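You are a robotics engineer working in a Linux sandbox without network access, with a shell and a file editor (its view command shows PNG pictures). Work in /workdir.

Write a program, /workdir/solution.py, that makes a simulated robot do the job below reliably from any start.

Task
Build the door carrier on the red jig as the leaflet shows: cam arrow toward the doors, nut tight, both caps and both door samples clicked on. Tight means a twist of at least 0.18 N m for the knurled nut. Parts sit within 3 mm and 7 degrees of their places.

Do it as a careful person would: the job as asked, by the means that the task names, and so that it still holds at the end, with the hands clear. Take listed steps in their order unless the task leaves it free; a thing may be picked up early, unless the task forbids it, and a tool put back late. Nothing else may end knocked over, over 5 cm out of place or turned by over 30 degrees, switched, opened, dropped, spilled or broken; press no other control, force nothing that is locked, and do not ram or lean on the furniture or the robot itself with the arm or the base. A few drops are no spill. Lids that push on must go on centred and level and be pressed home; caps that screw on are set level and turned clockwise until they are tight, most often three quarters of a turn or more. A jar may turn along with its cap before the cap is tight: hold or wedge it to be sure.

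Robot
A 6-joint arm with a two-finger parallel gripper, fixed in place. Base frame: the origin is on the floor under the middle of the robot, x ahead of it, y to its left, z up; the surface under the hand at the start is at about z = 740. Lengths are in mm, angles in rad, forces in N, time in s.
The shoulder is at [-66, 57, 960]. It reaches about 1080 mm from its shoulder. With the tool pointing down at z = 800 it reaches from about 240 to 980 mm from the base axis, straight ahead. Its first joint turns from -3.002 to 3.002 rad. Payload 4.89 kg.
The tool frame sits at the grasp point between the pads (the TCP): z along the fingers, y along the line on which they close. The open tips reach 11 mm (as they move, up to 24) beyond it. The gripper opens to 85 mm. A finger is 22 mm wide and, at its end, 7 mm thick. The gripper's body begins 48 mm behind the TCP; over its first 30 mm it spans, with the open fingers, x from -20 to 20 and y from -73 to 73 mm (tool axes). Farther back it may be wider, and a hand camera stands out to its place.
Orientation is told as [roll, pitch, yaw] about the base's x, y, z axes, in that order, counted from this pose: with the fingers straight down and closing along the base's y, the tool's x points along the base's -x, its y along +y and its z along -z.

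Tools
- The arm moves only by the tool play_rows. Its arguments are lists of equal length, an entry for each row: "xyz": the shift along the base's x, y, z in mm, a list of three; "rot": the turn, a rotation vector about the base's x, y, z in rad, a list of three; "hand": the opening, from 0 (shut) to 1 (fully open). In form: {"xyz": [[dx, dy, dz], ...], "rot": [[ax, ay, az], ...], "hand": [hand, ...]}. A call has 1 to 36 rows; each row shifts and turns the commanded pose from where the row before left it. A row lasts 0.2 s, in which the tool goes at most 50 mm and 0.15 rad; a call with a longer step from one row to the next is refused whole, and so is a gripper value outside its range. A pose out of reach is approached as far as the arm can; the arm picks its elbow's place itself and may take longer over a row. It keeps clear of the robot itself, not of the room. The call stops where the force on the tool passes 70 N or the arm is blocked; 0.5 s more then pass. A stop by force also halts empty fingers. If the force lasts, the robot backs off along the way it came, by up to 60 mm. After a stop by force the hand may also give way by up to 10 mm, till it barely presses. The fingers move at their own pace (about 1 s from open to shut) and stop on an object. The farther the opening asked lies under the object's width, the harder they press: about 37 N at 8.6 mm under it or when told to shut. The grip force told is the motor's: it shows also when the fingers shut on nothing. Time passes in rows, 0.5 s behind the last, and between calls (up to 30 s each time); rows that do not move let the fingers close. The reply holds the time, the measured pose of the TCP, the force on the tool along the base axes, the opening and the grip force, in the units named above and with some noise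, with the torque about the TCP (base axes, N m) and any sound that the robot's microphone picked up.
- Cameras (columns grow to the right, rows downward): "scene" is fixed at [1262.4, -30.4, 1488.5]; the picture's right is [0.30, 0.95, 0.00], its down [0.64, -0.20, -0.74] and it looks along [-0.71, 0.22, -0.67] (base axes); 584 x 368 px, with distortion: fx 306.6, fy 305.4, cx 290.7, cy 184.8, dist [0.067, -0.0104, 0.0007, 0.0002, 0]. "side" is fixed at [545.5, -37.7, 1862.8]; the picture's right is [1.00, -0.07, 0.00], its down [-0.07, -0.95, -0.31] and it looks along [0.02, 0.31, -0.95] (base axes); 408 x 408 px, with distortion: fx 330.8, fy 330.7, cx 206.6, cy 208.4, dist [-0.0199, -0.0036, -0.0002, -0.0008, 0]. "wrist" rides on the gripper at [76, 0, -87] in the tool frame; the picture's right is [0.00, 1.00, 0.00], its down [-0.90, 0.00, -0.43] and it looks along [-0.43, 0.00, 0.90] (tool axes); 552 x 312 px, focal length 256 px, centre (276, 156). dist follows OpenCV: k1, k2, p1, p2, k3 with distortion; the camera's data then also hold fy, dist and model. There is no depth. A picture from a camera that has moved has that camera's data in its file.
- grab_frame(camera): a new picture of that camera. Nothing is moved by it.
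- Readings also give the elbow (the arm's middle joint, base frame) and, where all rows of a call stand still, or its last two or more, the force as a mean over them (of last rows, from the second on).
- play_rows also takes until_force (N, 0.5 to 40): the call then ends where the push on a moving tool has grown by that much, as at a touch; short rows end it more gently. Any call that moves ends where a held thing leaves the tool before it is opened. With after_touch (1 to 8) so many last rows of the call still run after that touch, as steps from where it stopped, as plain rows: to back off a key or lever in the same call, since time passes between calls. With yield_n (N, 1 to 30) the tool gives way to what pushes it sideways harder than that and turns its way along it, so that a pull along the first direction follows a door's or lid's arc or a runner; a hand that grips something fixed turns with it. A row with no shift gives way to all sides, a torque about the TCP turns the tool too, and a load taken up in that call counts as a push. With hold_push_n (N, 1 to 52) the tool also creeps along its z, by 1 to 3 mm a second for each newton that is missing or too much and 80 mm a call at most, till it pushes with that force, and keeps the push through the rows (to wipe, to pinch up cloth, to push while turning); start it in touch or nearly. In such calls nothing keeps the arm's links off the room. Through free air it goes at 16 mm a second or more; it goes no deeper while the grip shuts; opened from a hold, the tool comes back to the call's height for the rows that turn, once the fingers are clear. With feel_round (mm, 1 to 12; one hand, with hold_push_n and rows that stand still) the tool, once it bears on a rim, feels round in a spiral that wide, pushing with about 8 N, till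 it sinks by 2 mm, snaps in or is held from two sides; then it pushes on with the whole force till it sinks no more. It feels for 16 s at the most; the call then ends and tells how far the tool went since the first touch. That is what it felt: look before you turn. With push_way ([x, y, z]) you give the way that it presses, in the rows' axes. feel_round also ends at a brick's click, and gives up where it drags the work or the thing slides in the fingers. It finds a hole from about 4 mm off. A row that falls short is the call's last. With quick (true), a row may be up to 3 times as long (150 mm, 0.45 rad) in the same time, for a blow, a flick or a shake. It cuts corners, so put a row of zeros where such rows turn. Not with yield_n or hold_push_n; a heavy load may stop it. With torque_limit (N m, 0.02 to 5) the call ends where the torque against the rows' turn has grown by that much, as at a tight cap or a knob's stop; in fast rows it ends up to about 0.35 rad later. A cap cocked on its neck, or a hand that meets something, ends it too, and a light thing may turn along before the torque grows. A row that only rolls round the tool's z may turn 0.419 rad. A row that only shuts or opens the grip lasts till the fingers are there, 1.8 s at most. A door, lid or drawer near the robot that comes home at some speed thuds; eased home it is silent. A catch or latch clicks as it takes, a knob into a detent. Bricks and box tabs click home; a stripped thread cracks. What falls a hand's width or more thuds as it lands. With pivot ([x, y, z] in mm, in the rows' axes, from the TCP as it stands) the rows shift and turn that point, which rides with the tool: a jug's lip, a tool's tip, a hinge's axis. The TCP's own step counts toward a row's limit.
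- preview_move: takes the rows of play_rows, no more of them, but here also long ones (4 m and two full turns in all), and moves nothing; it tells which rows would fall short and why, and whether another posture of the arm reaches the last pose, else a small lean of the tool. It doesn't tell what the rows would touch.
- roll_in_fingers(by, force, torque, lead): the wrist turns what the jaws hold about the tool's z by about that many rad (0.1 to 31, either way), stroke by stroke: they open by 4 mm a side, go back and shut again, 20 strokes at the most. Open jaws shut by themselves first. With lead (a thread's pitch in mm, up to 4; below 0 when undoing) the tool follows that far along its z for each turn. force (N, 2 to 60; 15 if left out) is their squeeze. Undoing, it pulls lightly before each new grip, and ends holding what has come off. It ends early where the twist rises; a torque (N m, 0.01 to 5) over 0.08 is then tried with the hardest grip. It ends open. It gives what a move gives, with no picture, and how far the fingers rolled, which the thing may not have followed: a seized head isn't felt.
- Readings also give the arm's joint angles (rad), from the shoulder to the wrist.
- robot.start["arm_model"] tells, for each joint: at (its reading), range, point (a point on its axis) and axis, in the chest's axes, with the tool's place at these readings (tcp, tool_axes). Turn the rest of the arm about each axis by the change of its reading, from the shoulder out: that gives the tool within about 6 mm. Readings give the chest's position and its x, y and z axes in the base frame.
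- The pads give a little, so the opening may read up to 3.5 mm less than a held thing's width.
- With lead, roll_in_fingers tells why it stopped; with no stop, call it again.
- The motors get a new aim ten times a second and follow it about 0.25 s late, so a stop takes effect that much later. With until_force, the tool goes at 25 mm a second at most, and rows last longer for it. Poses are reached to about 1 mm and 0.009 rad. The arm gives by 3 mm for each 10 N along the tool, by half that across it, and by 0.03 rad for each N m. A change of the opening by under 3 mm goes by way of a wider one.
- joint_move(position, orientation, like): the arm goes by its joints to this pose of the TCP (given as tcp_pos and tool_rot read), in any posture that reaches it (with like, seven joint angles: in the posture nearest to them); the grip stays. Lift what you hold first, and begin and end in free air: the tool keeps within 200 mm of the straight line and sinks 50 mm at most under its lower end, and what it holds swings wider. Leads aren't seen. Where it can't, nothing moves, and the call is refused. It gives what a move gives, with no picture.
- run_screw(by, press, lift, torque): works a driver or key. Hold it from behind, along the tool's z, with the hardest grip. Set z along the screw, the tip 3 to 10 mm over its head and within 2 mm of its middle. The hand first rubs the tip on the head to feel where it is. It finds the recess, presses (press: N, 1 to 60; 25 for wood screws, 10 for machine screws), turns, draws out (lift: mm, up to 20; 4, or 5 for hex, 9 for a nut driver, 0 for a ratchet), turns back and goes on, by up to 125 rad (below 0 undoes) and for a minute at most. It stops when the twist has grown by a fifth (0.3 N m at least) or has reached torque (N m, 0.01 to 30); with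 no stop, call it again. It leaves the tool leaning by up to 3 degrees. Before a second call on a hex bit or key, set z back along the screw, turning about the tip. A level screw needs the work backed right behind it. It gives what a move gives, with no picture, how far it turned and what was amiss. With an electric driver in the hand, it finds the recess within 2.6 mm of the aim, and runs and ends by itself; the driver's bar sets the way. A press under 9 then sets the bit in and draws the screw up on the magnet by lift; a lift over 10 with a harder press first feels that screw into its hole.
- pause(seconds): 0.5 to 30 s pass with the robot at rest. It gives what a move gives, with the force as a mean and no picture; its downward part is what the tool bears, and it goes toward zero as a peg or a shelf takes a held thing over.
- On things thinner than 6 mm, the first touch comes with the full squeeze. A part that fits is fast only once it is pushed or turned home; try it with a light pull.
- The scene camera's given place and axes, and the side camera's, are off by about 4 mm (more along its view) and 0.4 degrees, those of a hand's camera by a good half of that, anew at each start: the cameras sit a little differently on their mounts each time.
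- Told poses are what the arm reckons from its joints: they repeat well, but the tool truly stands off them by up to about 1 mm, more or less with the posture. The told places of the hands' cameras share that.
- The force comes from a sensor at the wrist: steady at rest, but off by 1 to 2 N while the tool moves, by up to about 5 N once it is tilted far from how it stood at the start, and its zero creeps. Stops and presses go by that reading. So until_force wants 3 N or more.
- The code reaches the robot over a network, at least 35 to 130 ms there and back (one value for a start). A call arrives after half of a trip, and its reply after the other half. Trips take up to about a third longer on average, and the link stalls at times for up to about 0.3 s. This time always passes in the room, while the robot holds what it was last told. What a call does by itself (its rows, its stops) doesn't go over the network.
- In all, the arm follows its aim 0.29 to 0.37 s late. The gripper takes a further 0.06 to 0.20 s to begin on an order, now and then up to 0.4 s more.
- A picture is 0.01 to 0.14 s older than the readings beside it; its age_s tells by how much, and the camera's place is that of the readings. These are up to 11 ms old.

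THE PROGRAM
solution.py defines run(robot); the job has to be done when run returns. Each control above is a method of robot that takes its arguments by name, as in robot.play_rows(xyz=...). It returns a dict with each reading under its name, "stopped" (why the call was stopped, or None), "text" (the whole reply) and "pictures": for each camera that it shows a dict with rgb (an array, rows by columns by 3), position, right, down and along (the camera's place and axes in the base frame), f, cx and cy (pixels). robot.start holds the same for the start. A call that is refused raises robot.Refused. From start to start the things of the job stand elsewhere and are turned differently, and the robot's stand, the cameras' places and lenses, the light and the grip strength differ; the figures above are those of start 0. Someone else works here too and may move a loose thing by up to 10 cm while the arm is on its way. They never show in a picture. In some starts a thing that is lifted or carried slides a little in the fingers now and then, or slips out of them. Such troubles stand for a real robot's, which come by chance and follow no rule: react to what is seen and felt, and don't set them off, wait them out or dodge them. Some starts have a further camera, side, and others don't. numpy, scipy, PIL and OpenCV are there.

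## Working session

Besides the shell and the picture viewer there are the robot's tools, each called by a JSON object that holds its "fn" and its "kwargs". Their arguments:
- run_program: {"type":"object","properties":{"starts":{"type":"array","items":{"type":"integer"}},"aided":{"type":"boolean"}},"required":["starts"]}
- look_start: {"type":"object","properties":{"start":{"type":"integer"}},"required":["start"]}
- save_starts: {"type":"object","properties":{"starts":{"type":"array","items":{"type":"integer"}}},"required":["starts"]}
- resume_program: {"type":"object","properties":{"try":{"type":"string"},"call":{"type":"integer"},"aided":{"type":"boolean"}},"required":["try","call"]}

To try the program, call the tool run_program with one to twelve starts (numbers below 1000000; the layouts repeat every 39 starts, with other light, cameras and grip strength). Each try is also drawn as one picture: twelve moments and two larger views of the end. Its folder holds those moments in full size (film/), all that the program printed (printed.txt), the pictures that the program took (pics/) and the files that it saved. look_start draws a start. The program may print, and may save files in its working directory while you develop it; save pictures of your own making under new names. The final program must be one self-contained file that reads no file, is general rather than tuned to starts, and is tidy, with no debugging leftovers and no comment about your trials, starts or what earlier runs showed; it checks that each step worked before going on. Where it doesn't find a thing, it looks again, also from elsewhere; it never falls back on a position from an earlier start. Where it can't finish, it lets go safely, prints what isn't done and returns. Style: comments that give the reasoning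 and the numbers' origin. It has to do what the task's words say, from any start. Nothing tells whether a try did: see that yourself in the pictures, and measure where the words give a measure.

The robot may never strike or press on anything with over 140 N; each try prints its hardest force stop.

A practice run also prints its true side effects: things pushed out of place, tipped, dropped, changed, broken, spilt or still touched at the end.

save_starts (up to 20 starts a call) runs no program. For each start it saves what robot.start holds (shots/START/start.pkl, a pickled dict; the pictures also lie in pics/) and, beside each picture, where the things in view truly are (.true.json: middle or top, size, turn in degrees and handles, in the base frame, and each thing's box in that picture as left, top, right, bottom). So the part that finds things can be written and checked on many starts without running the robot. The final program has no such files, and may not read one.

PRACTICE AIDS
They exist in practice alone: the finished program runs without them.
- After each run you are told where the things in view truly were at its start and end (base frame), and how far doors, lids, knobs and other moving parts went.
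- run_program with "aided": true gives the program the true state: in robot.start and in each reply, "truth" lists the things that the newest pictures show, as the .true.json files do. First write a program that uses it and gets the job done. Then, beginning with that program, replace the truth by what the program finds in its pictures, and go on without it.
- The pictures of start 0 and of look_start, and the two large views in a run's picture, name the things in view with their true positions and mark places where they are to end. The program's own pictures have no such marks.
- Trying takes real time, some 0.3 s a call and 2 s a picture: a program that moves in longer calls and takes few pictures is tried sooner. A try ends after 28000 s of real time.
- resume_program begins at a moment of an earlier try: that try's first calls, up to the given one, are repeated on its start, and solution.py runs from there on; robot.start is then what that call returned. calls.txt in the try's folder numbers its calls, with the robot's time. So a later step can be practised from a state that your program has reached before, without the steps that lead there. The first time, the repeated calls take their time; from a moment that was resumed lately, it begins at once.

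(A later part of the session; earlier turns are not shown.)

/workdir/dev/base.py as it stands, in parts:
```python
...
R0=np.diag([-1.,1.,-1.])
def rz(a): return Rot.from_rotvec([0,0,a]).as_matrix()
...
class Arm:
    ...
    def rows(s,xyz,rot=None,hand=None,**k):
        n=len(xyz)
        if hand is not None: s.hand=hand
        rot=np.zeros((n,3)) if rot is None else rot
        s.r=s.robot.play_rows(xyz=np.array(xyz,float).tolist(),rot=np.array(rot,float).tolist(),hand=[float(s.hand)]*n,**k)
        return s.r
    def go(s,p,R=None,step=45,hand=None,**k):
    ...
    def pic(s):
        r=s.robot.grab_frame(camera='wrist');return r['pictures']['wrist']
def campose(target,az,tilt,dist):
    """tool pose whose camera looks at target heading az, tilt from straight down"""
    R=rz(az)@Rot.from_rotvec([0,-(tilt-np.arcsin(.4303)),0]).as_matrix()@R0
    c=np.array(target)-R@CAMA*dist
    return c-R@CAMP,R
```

View /workdir/v/l0.png

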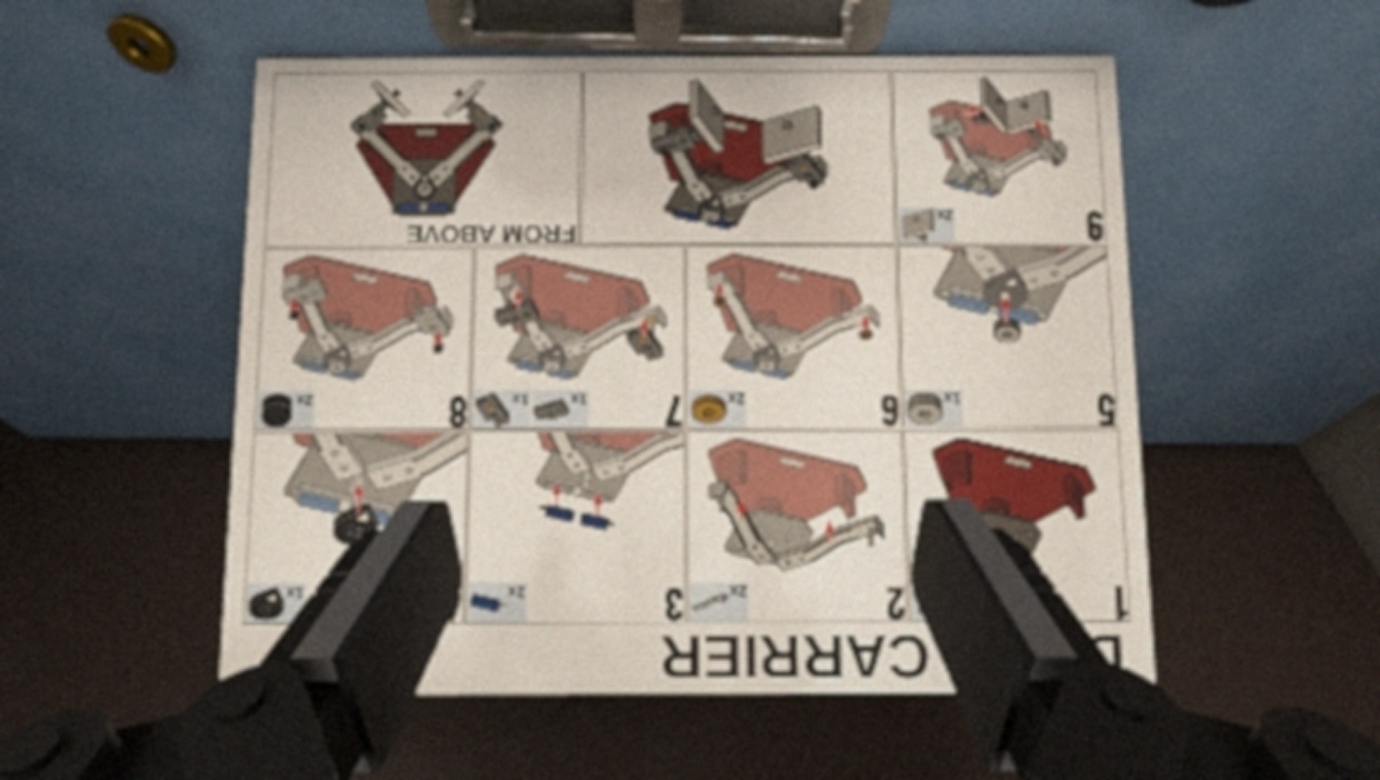

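View /workdir/v/l1.png

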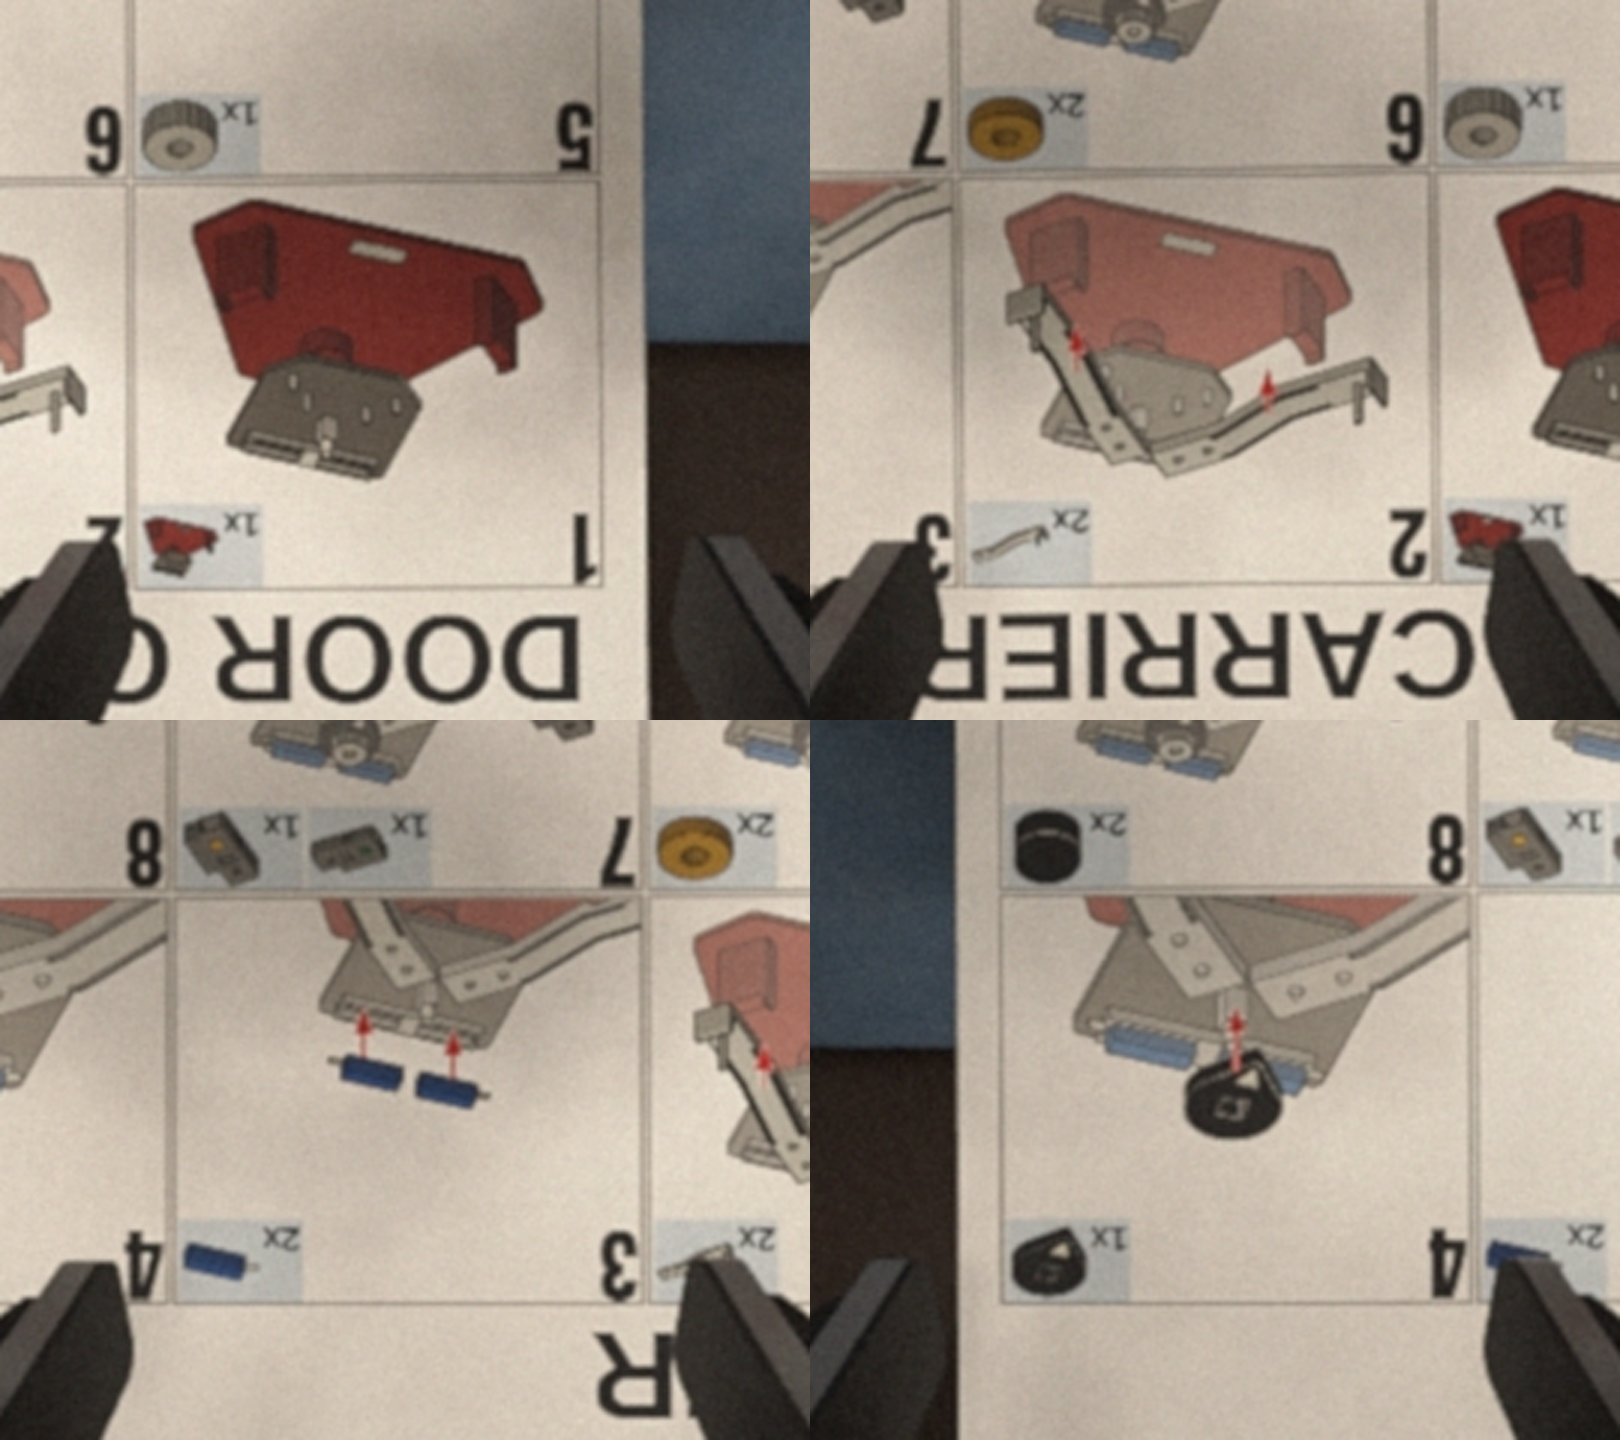

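View /workdir/v/l2.png

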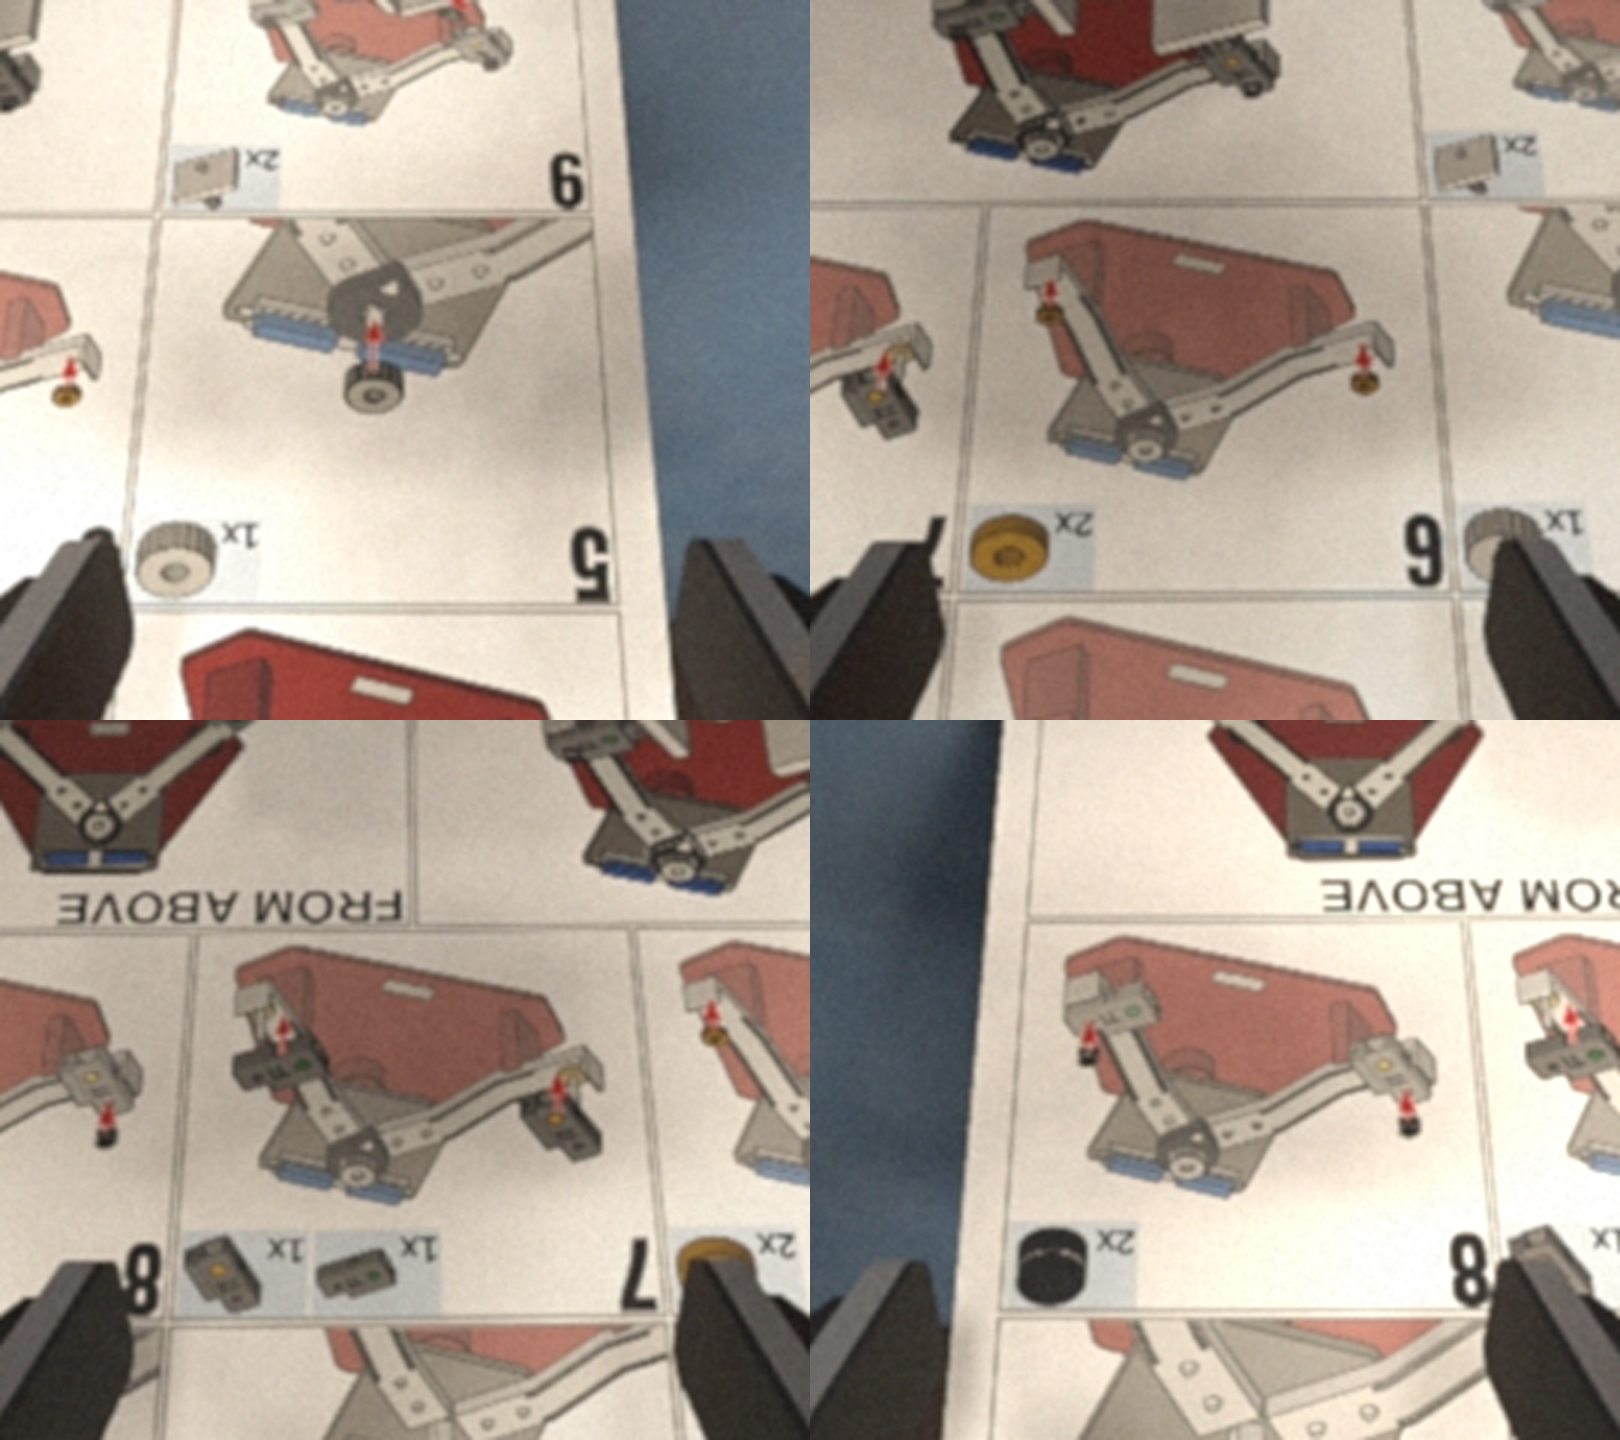

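View /workdir/v/l3.png

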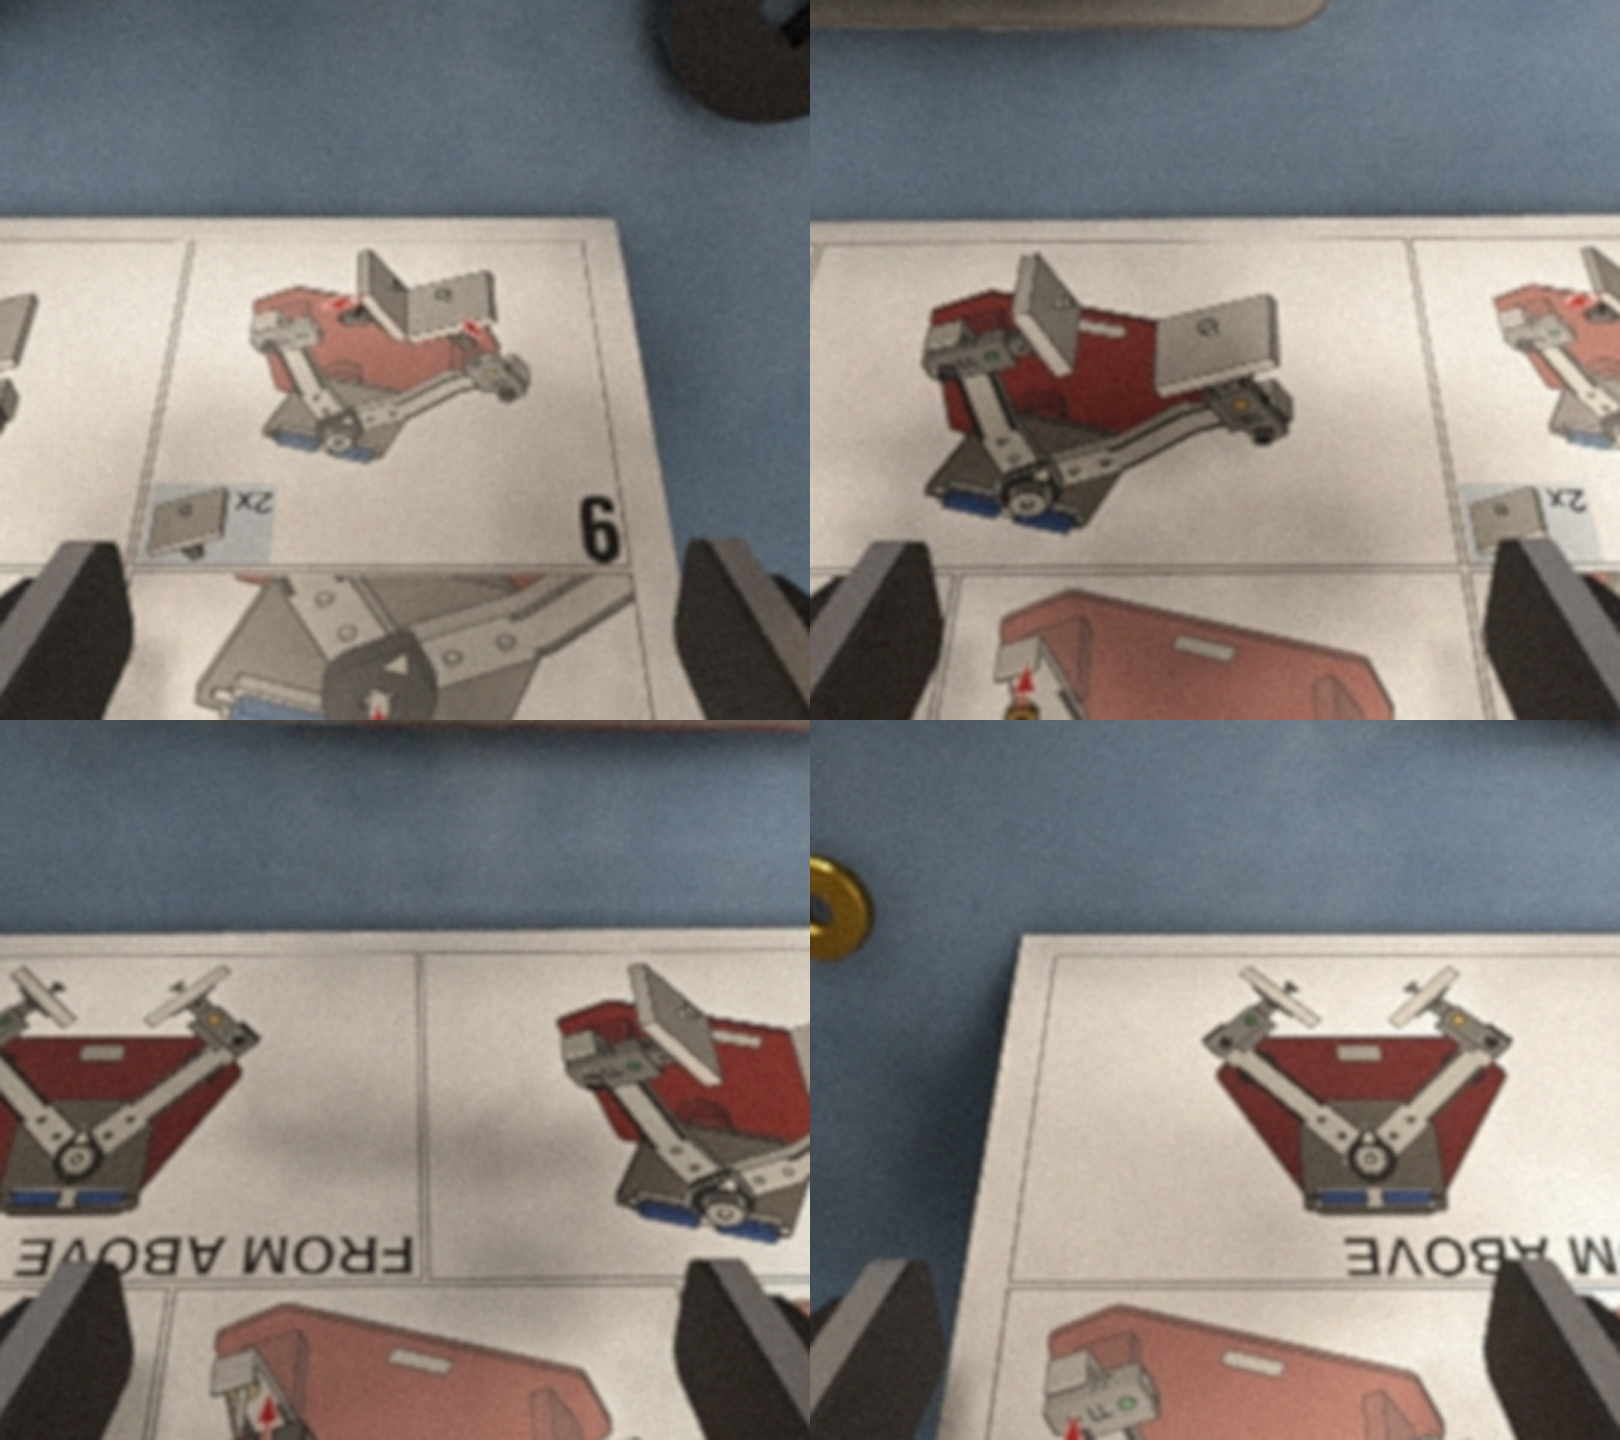

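```bash
cd /workdir; cat >> dev/base.py <<'E'
def tour(a,views,safe=1000):
    """views: (tag,target,az deg,tilt deg,dist); az is continuous"""
    import json
    log=[];last=None
    for tag,t,az,tilt,dist in views:
        p,R=campose(t,np.radians(az),np.radians(tilt),dist)
        if last is None or last[0]!=tag or abs(last[1]-az)>1:
            z=max(safe,p[2])
            a.go([*a.p[:2],max(z,a.p[2])])
            az0=0 if last is None else last[1]
            n=int(abs(az-az0)//120)
            for k in range(1,n+1):
                a.go(a.p,rz(np.radians(az0+(az-az0)*k/(n+1)))@R0)
            a.go([*p[:2],z],R)
        a.go(p,R);a.rows([[0,0,0]])
        c=a.pic();log.append((tag,t,az,tilt,dist,c,{k:v for k,v in a.r.items() if k not in('pictures','truth')}))
        print(len(log)-1,tag,az,tilt,(a.p-p).round(1),a.r['stopped'])
        last=(tag,az)
    pickle.dump(log,open('log.pkl','wb'))
E
cat > solution.py <<'E'
import sys; sys.path.insert(0,'/workdir/dev')
from base import *
def run(robot):
    a=Arm(robot);t0=time.time()
    J=lambda x,y,z: np.array([587+.7071*(x+y),389+.7071*(y-x),z])
    V=[]
    for az in (45,135,-45):
        V+=[('jig',J(0,0,800),az,10,330),('jig',J(0,45,850),az,0,170),('jig',J(0,45,850),az,25,175),('jig',J(0,45,850),az,55,165)]
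    V+=[('jig',J(0,45,850),-130,20,180),('jig',J(0,0,800),-130,20,300)]
    V+=[('post',J(-125,-60,800),45,0,150),('post',J(-125,-60,800),45,50,170),('post',J(-125,-60,800),-45,40,200)]
    arm=np.array([685,147,790.]);u=np.array([.7071,.7071,0])
    for az in (-45,135):
        V+=[('arm',arm,az,0,200),('arm',arm-u*80,az,0,150),('arm',arm+u*80,az,0,150),('arm',arm,az,45,215)]
    V+=[('arm',arm-u*90,45,30,170),('arm',arm-u*90,45,60,170)]
    h=np.array([746,-10,770.])
    for az in (45,135,-45,-135):
        V+=[('holder',h,az,0,140),('holder',h,az,45,150)]
    d=np.array([872,147,830.])+np.array([-10,10,0])
    for az in (-45,45,-135,135):
        V+=[('door',d,az,0,165),('door',d,az,45,170)]
    tour(a,V)
    print(time.time()-t0)
E
```

```text
(no output)
```

{"fn": "run_program", "kwargs": {"starts": [0]}}

```text
start 0: the program ran to its end; ended at 215 s after 170 calls; force stops 0; side effects: none; picture: runs/004_start0/film.png
truly, at the start (base frame, mm): carrier jig middle [587.0, 389.0, 809.0], turned -45.0 degrees; carrier arm middle [337.0, 492.0, 791.0], turned -134.0 degrees; damper middle [247.0, 524.0, 761.0], turned 36.0 degrees; pivot bush middle [221.0, 778.0, 744.0], turned -43.0 degrees; left door holder middle [180.0, 552.0, 765.0], turned 136.0 degrees; carrier arm middle [685.0, 147.0, 791.0], turned -135.0 degrees; damper middle [847.0, 25.0, 760.0], turned 112.0 degrees; pivot bush middle [880.0, 324.0, 744.0], turned 163.0 degrees; right door holder middle [746.0, -10.0, 765.0], turned 135.0 degrees; cam middle [479.0, 639.0, 757.0], turned -81.0 degrees; pivot cap middle [289.0, 573.0, 759.0], turned 97.0 degrees; door sample middle [335.0, 679.0, 802.0], turned -134.0 degrees; pivot cap middle [523.0, 162.0, 747.0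], turned -51.0 degrees; door sample middle [872.0, 147.0, 802.0], turned 45.0 degrees; knurled nut middle [933.0, 75.0, 747.0], turned 121.0 degrees; parts board middle [306.0, 574.0, 762.0], turned -44.0 degrees
truly, at the end (base frame, mm): carrier jig middle [587.0, 389.0, 809.0], turned -45.0 degrees; carrier arm middle [337.0, 492.0, 791.0], turned -134.0 degrees; damper middle [247.0, 524.0, 761.0], turned 36.0 degrees; pivot bush middle [221.0, 778.0, 744.0], turned -43.0 degrees; left door holder middle [180.0, 552.0, 765.0], turned 136.0 degrees; carrier arm middle [685.0, 147.0, 791.0], turned -135.0 degrees; damper middle [847.0, 25.0, 760.0], turned 112.0 degrees; pivot bush middle [880.0, 324.0, 744.0], turned 163.0 degrees; right door holder middle [746.0, -10.0, 765.0], turned 135.0 degrees; cam middle [479.0, 639.0, 757.0], turned -81.0 degrees; pivot cap middle [289.0, 573.0, 759.0], turned 97.0 degrees; door sample middle [335.0, 679.0, 802.0], turned -134.0 degrees; pivot cap middle [523.0, 162.0, 747.0], turned -51.0 degrees; door sample middle [872.0, 147.0, 802.0], turned 45.0 degrees; knurled nut middle [933.0, 75.0, 747.0], turned 121.0 degrees; parts board middle [767.0, 117.0, 762.0], turned -45.0 degrees
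0 jig 45 10 [-0.   0.1  0. ] None
1 jig 45 0 [-0.5 -0.4  0.4] None
2 jig 45 25 [0.9 0.5 0.4] None
3 jig 45 55 [-0.9 -0.4 -0.5] None
4 jig 135 10 [-0.2  0.1 -0.4] None
5 jig 135 0 [-0.4 -0.3  0. ] None
6 jig 135 25 [0.2 0.2 0.2] None
7 jig 135 55 [ 0.1  0.2 -0.1] None
8 jig -45 10 [ 0.3 -0.7 -0.5] None
9 jig -45 0 [-0.4  0.3 -0.2] None
10 jig -45 25 [0.3 0.2 1.3] None
11 jig -45 55 [-0.2 -0.  -0.6] None
12 jig -130 20 [-0.2  0.2 -0.3] None
13 jig -130 20 [ 0.1 -0.   0.6] None
14 post 45 0 [ 0.1  0.1 -0.1] None
15 post 45 50 [0.2 0.  0. ] None
16 post -45 40 [ 0.1  0.5 -0.3] None
17 arm -45 0 [ 0.6 -0.1 -0.4] None
18 arm -45 0 [0.1 0.6 0.4] None
19 arm -45 0 [-0.1 -0.3  0.1] None
20 arm -45 45 [ 0.7 -0.4 -0.2] None
21 arm 135 0 [0.4 0.4 0.3] None
22 arm 135 0 [-0.3 -0.2 -0.3] None
23 arm 135 0 [-0.1 -0.6  0.1] None
24 arm 135 45 [ 0.6  0.5 -0.3] None
25 arm 45 30 [0.3 0.1 0.3] None
26 arm 45 60 [0.2 0.1 0.1] None
27 holder 45 0 [-0.2  0.6  0.2] None
28 holder 45 45 [-0.  -0.3  0.2] None
29 holder 135 0 [ 0.4 -0.4  0.4] None
30 holder 135 45 [-0.4 -0.3 -0.4] None
31 holder -45 0 [-0.6 -0.3 -0.6] None
32 holder -45 45 [ 0.5  0.  -0.4] None
33 holder -135 0 [-0.1 -0.2  0.2] None
34 holder -135 45 [-0.5  0.2 -0.6] None
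35 door -45 0 [-0.4  0.4  0.2] None
36 door -45 45 [-0.3 -0.5 -0.1] None
37 door 45 0 [-13.8  -2.9 104. ] None
38 door 45 45 [ 0.2 -0.   0.3] None
39 door -135 0 [-0.6  0.1 -0.2] None
40 door -135 45 [-0.6 -0.6  0.2] None
41 door 135 0 [0.7 0.3 0.5] None
42 door 135 45 [-0.8  0.3 -0.3] None
297.0353569984436
```

```bash
cd /workdir; cat > dev/show.py <<'E'
import sys,pickle,cv2,numpy as np
def up(im,k): return cv2.resize(im,None,fx=k,fy=k,interpolation=cv2.INTER_CUBIC)
def gam(im,g=0.75): return (255*(im/255.)**g).astype(np.uint8)
def grid(ims,n):
    ims=list(ims)
    while len(ims)%n: ims.append(np.zeros_like(ims[0]))
    return np.vstack([np.hstack(ims[i:i+n]) for i in range(0,len(ims),n)])
def sheet(log,idx,out,box=(130,10,422,260),k=2.7,n=2):
    ims=[]
    for i in idx:
        im=up(gam(log[i][5]['rgb'][box[1]:box[3],box[0]:box[2],::-1]),k).copy()
        cv2.putText(im,f'{i} az{log[i][2]} t{log[i][3]}',(5,22),0,.7,(0,255,255),2);ims.append(im)
    cv2.imwrite(out,grid(ims,n))
E
cd dev; python3 -c "
from show import *
log=pickle.load(open('../runs/004_start0/log.pkl','rb'))
sheet(log,[0,1,3,7],'../v/a.png',box=(110,0,442,280),k=2.5)
sheet(log,[11,12,14,15],'../v/b.png',box=(110,0,442,280),k=2.5)
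"
```

```text
(no output)
```

View /workdir/v/a.png

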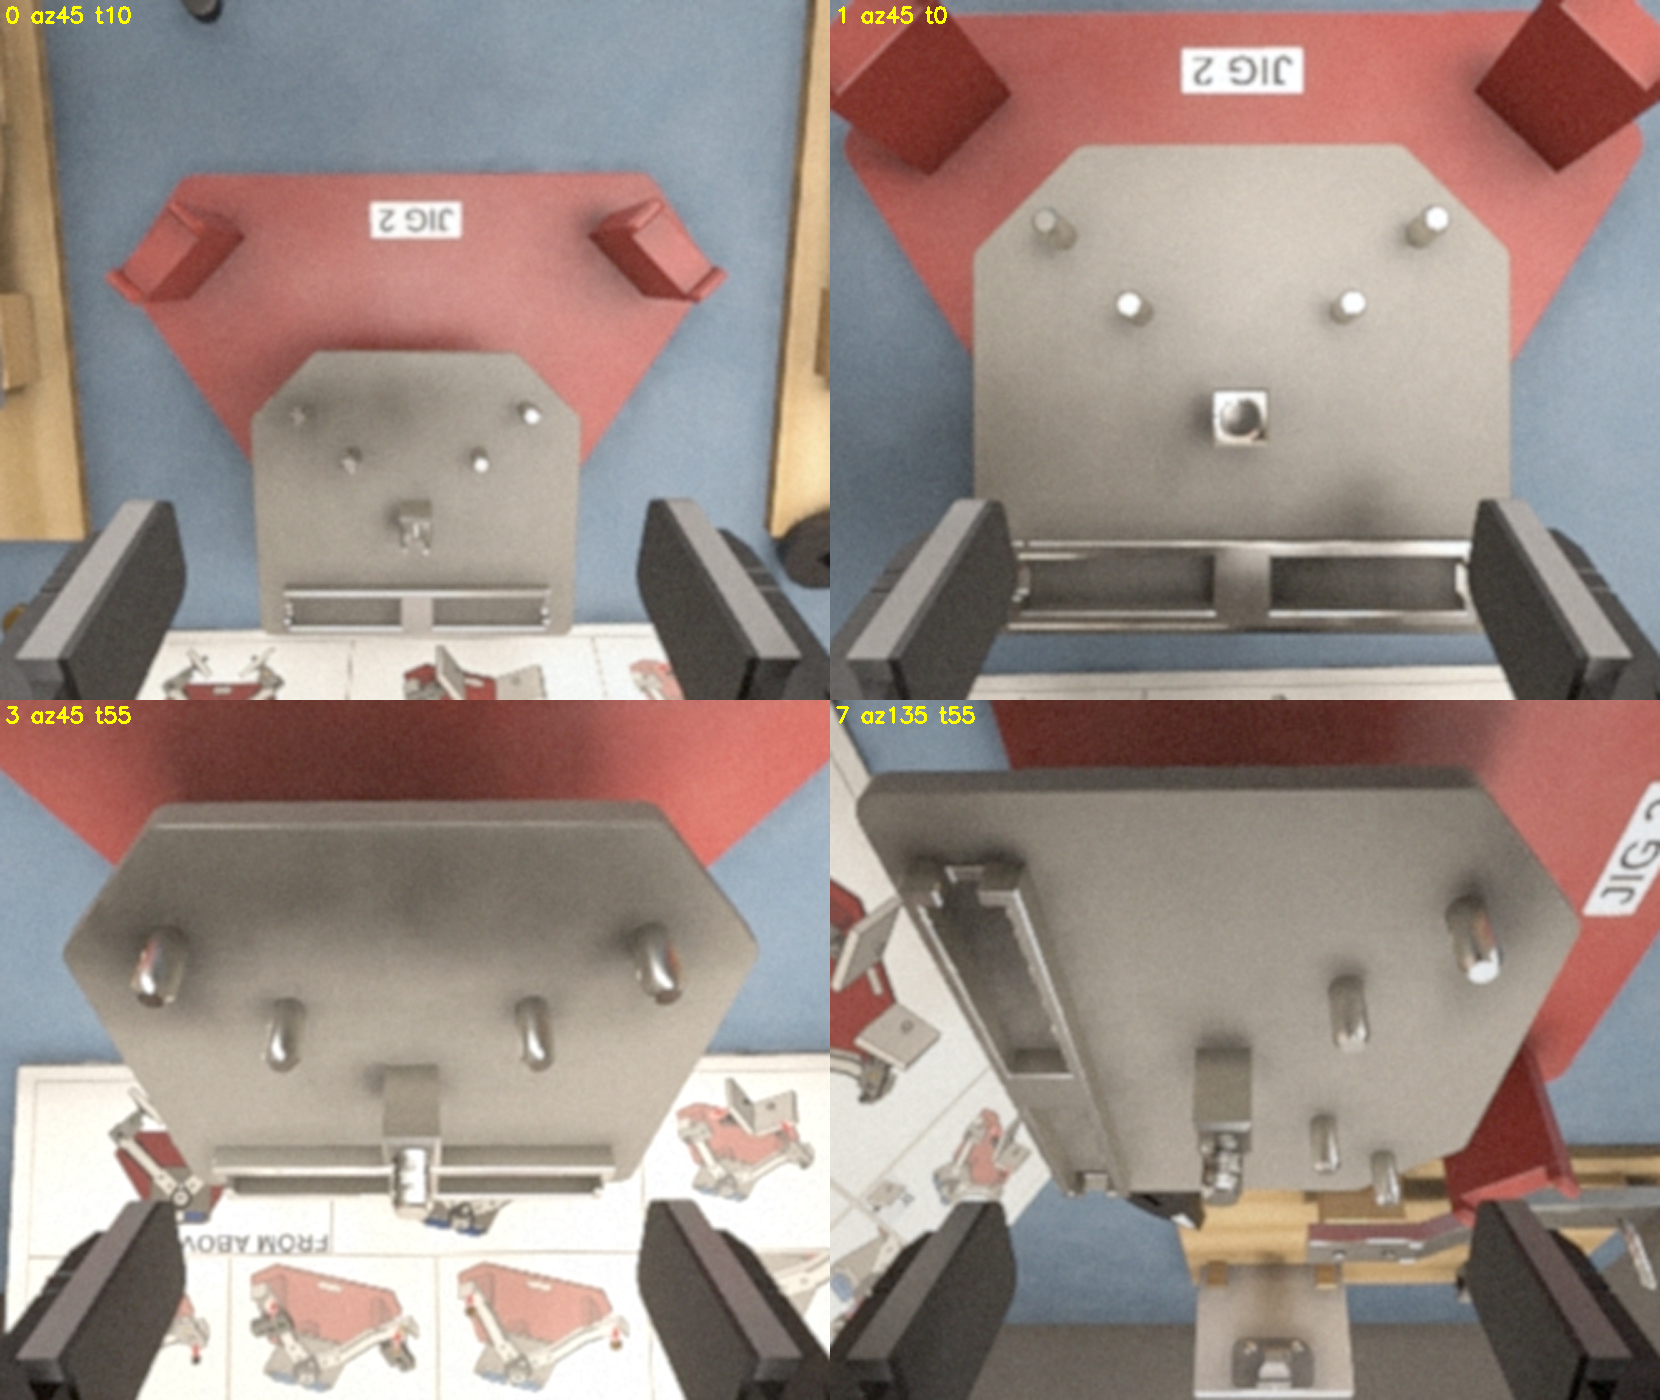

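View /workdir/v/b.png

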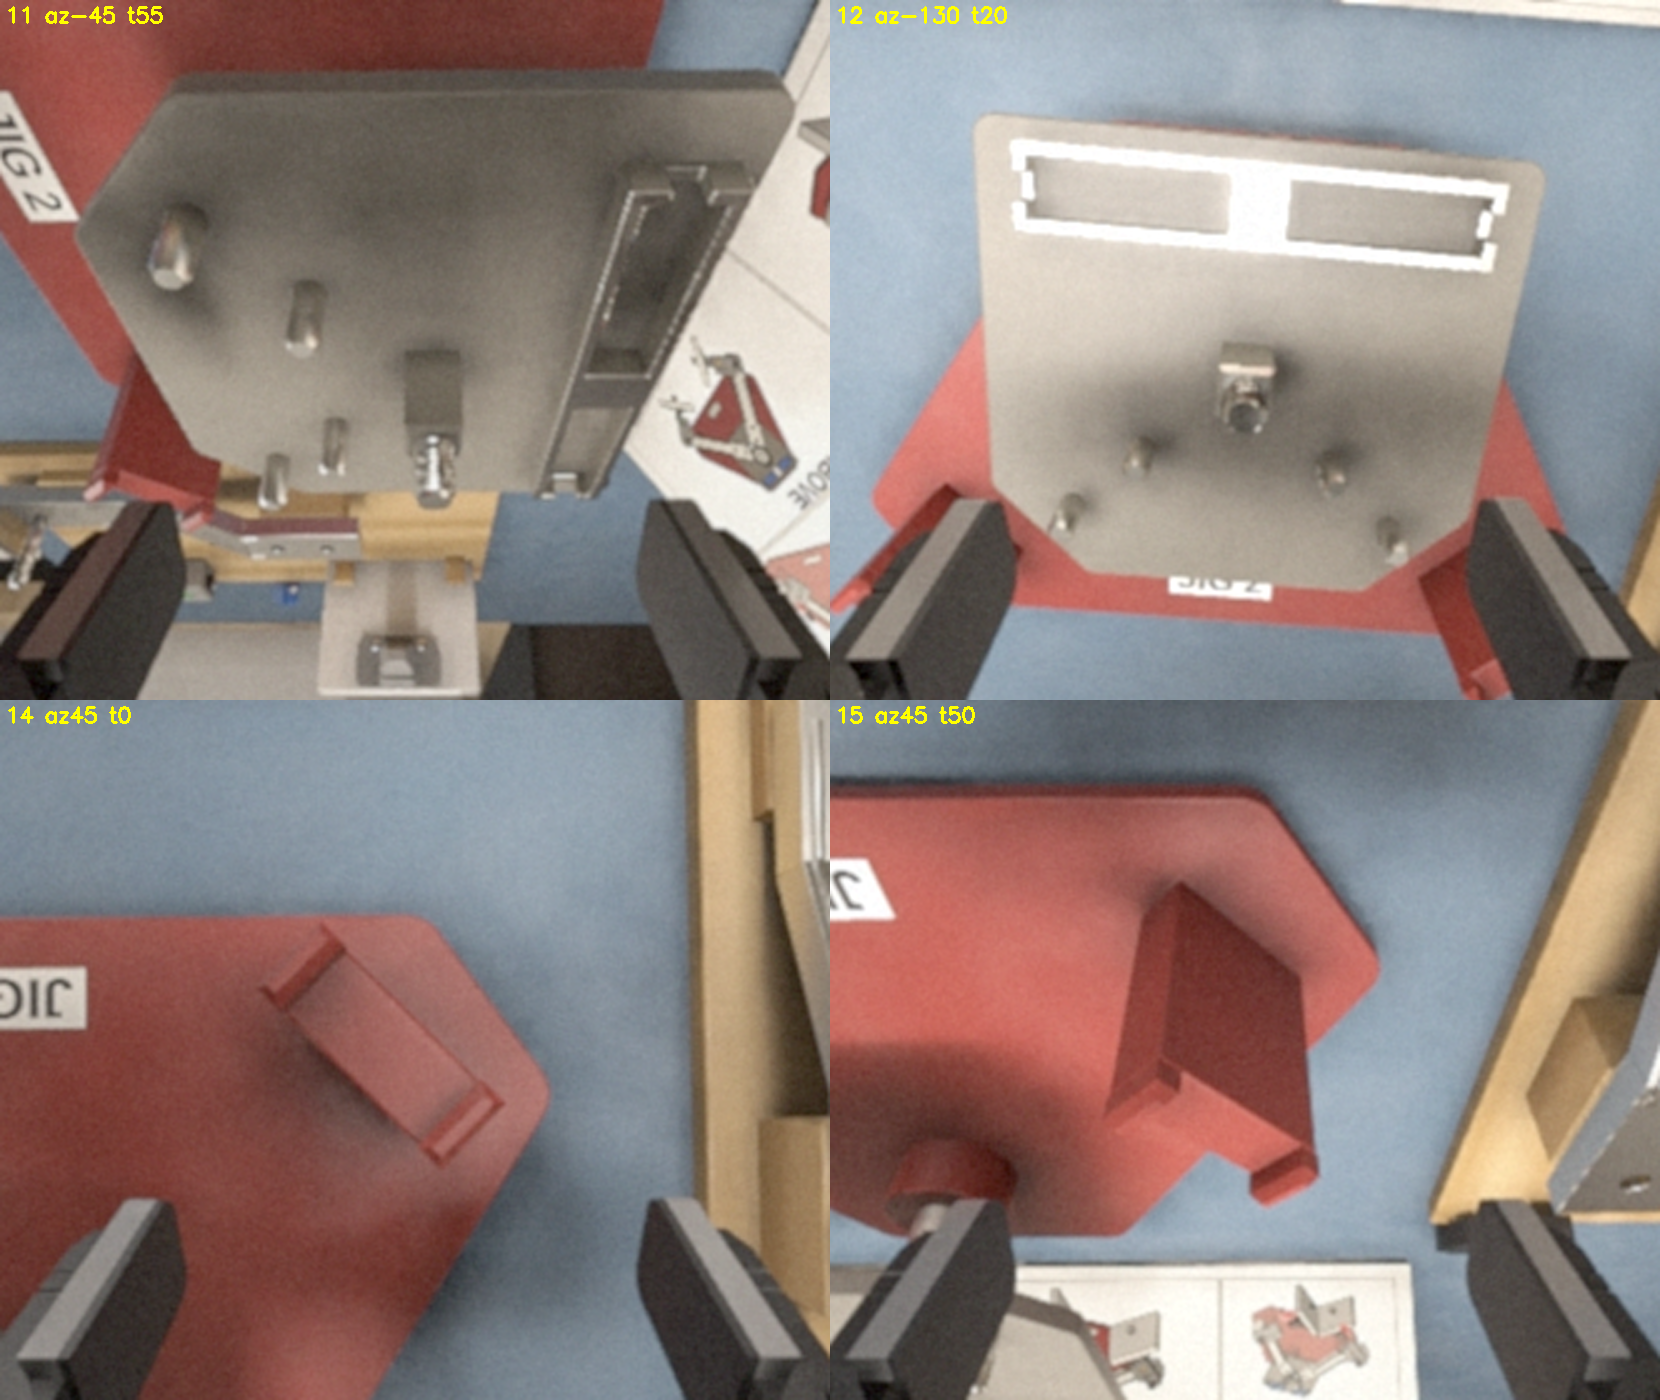

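```bash
cd /workdir/dev; python3 -c "
from show import *
log=pickle.load(open('../runs/004_start0/log.pkl','rb'))
sheet(log,[17,18,19,20,25,26],'../v/a.png',box=(100,60,452,250),k=2.5)
sheet(log,range(27,35),'../v/b.png',box=(186,80,366,230),k=2.7,n=4)
sheet(log,[35,36,38,39,40,42],'../v/c.png',box=(156,40,396,260),k=2.5,n=3)
"
```

```text
(no output)
```

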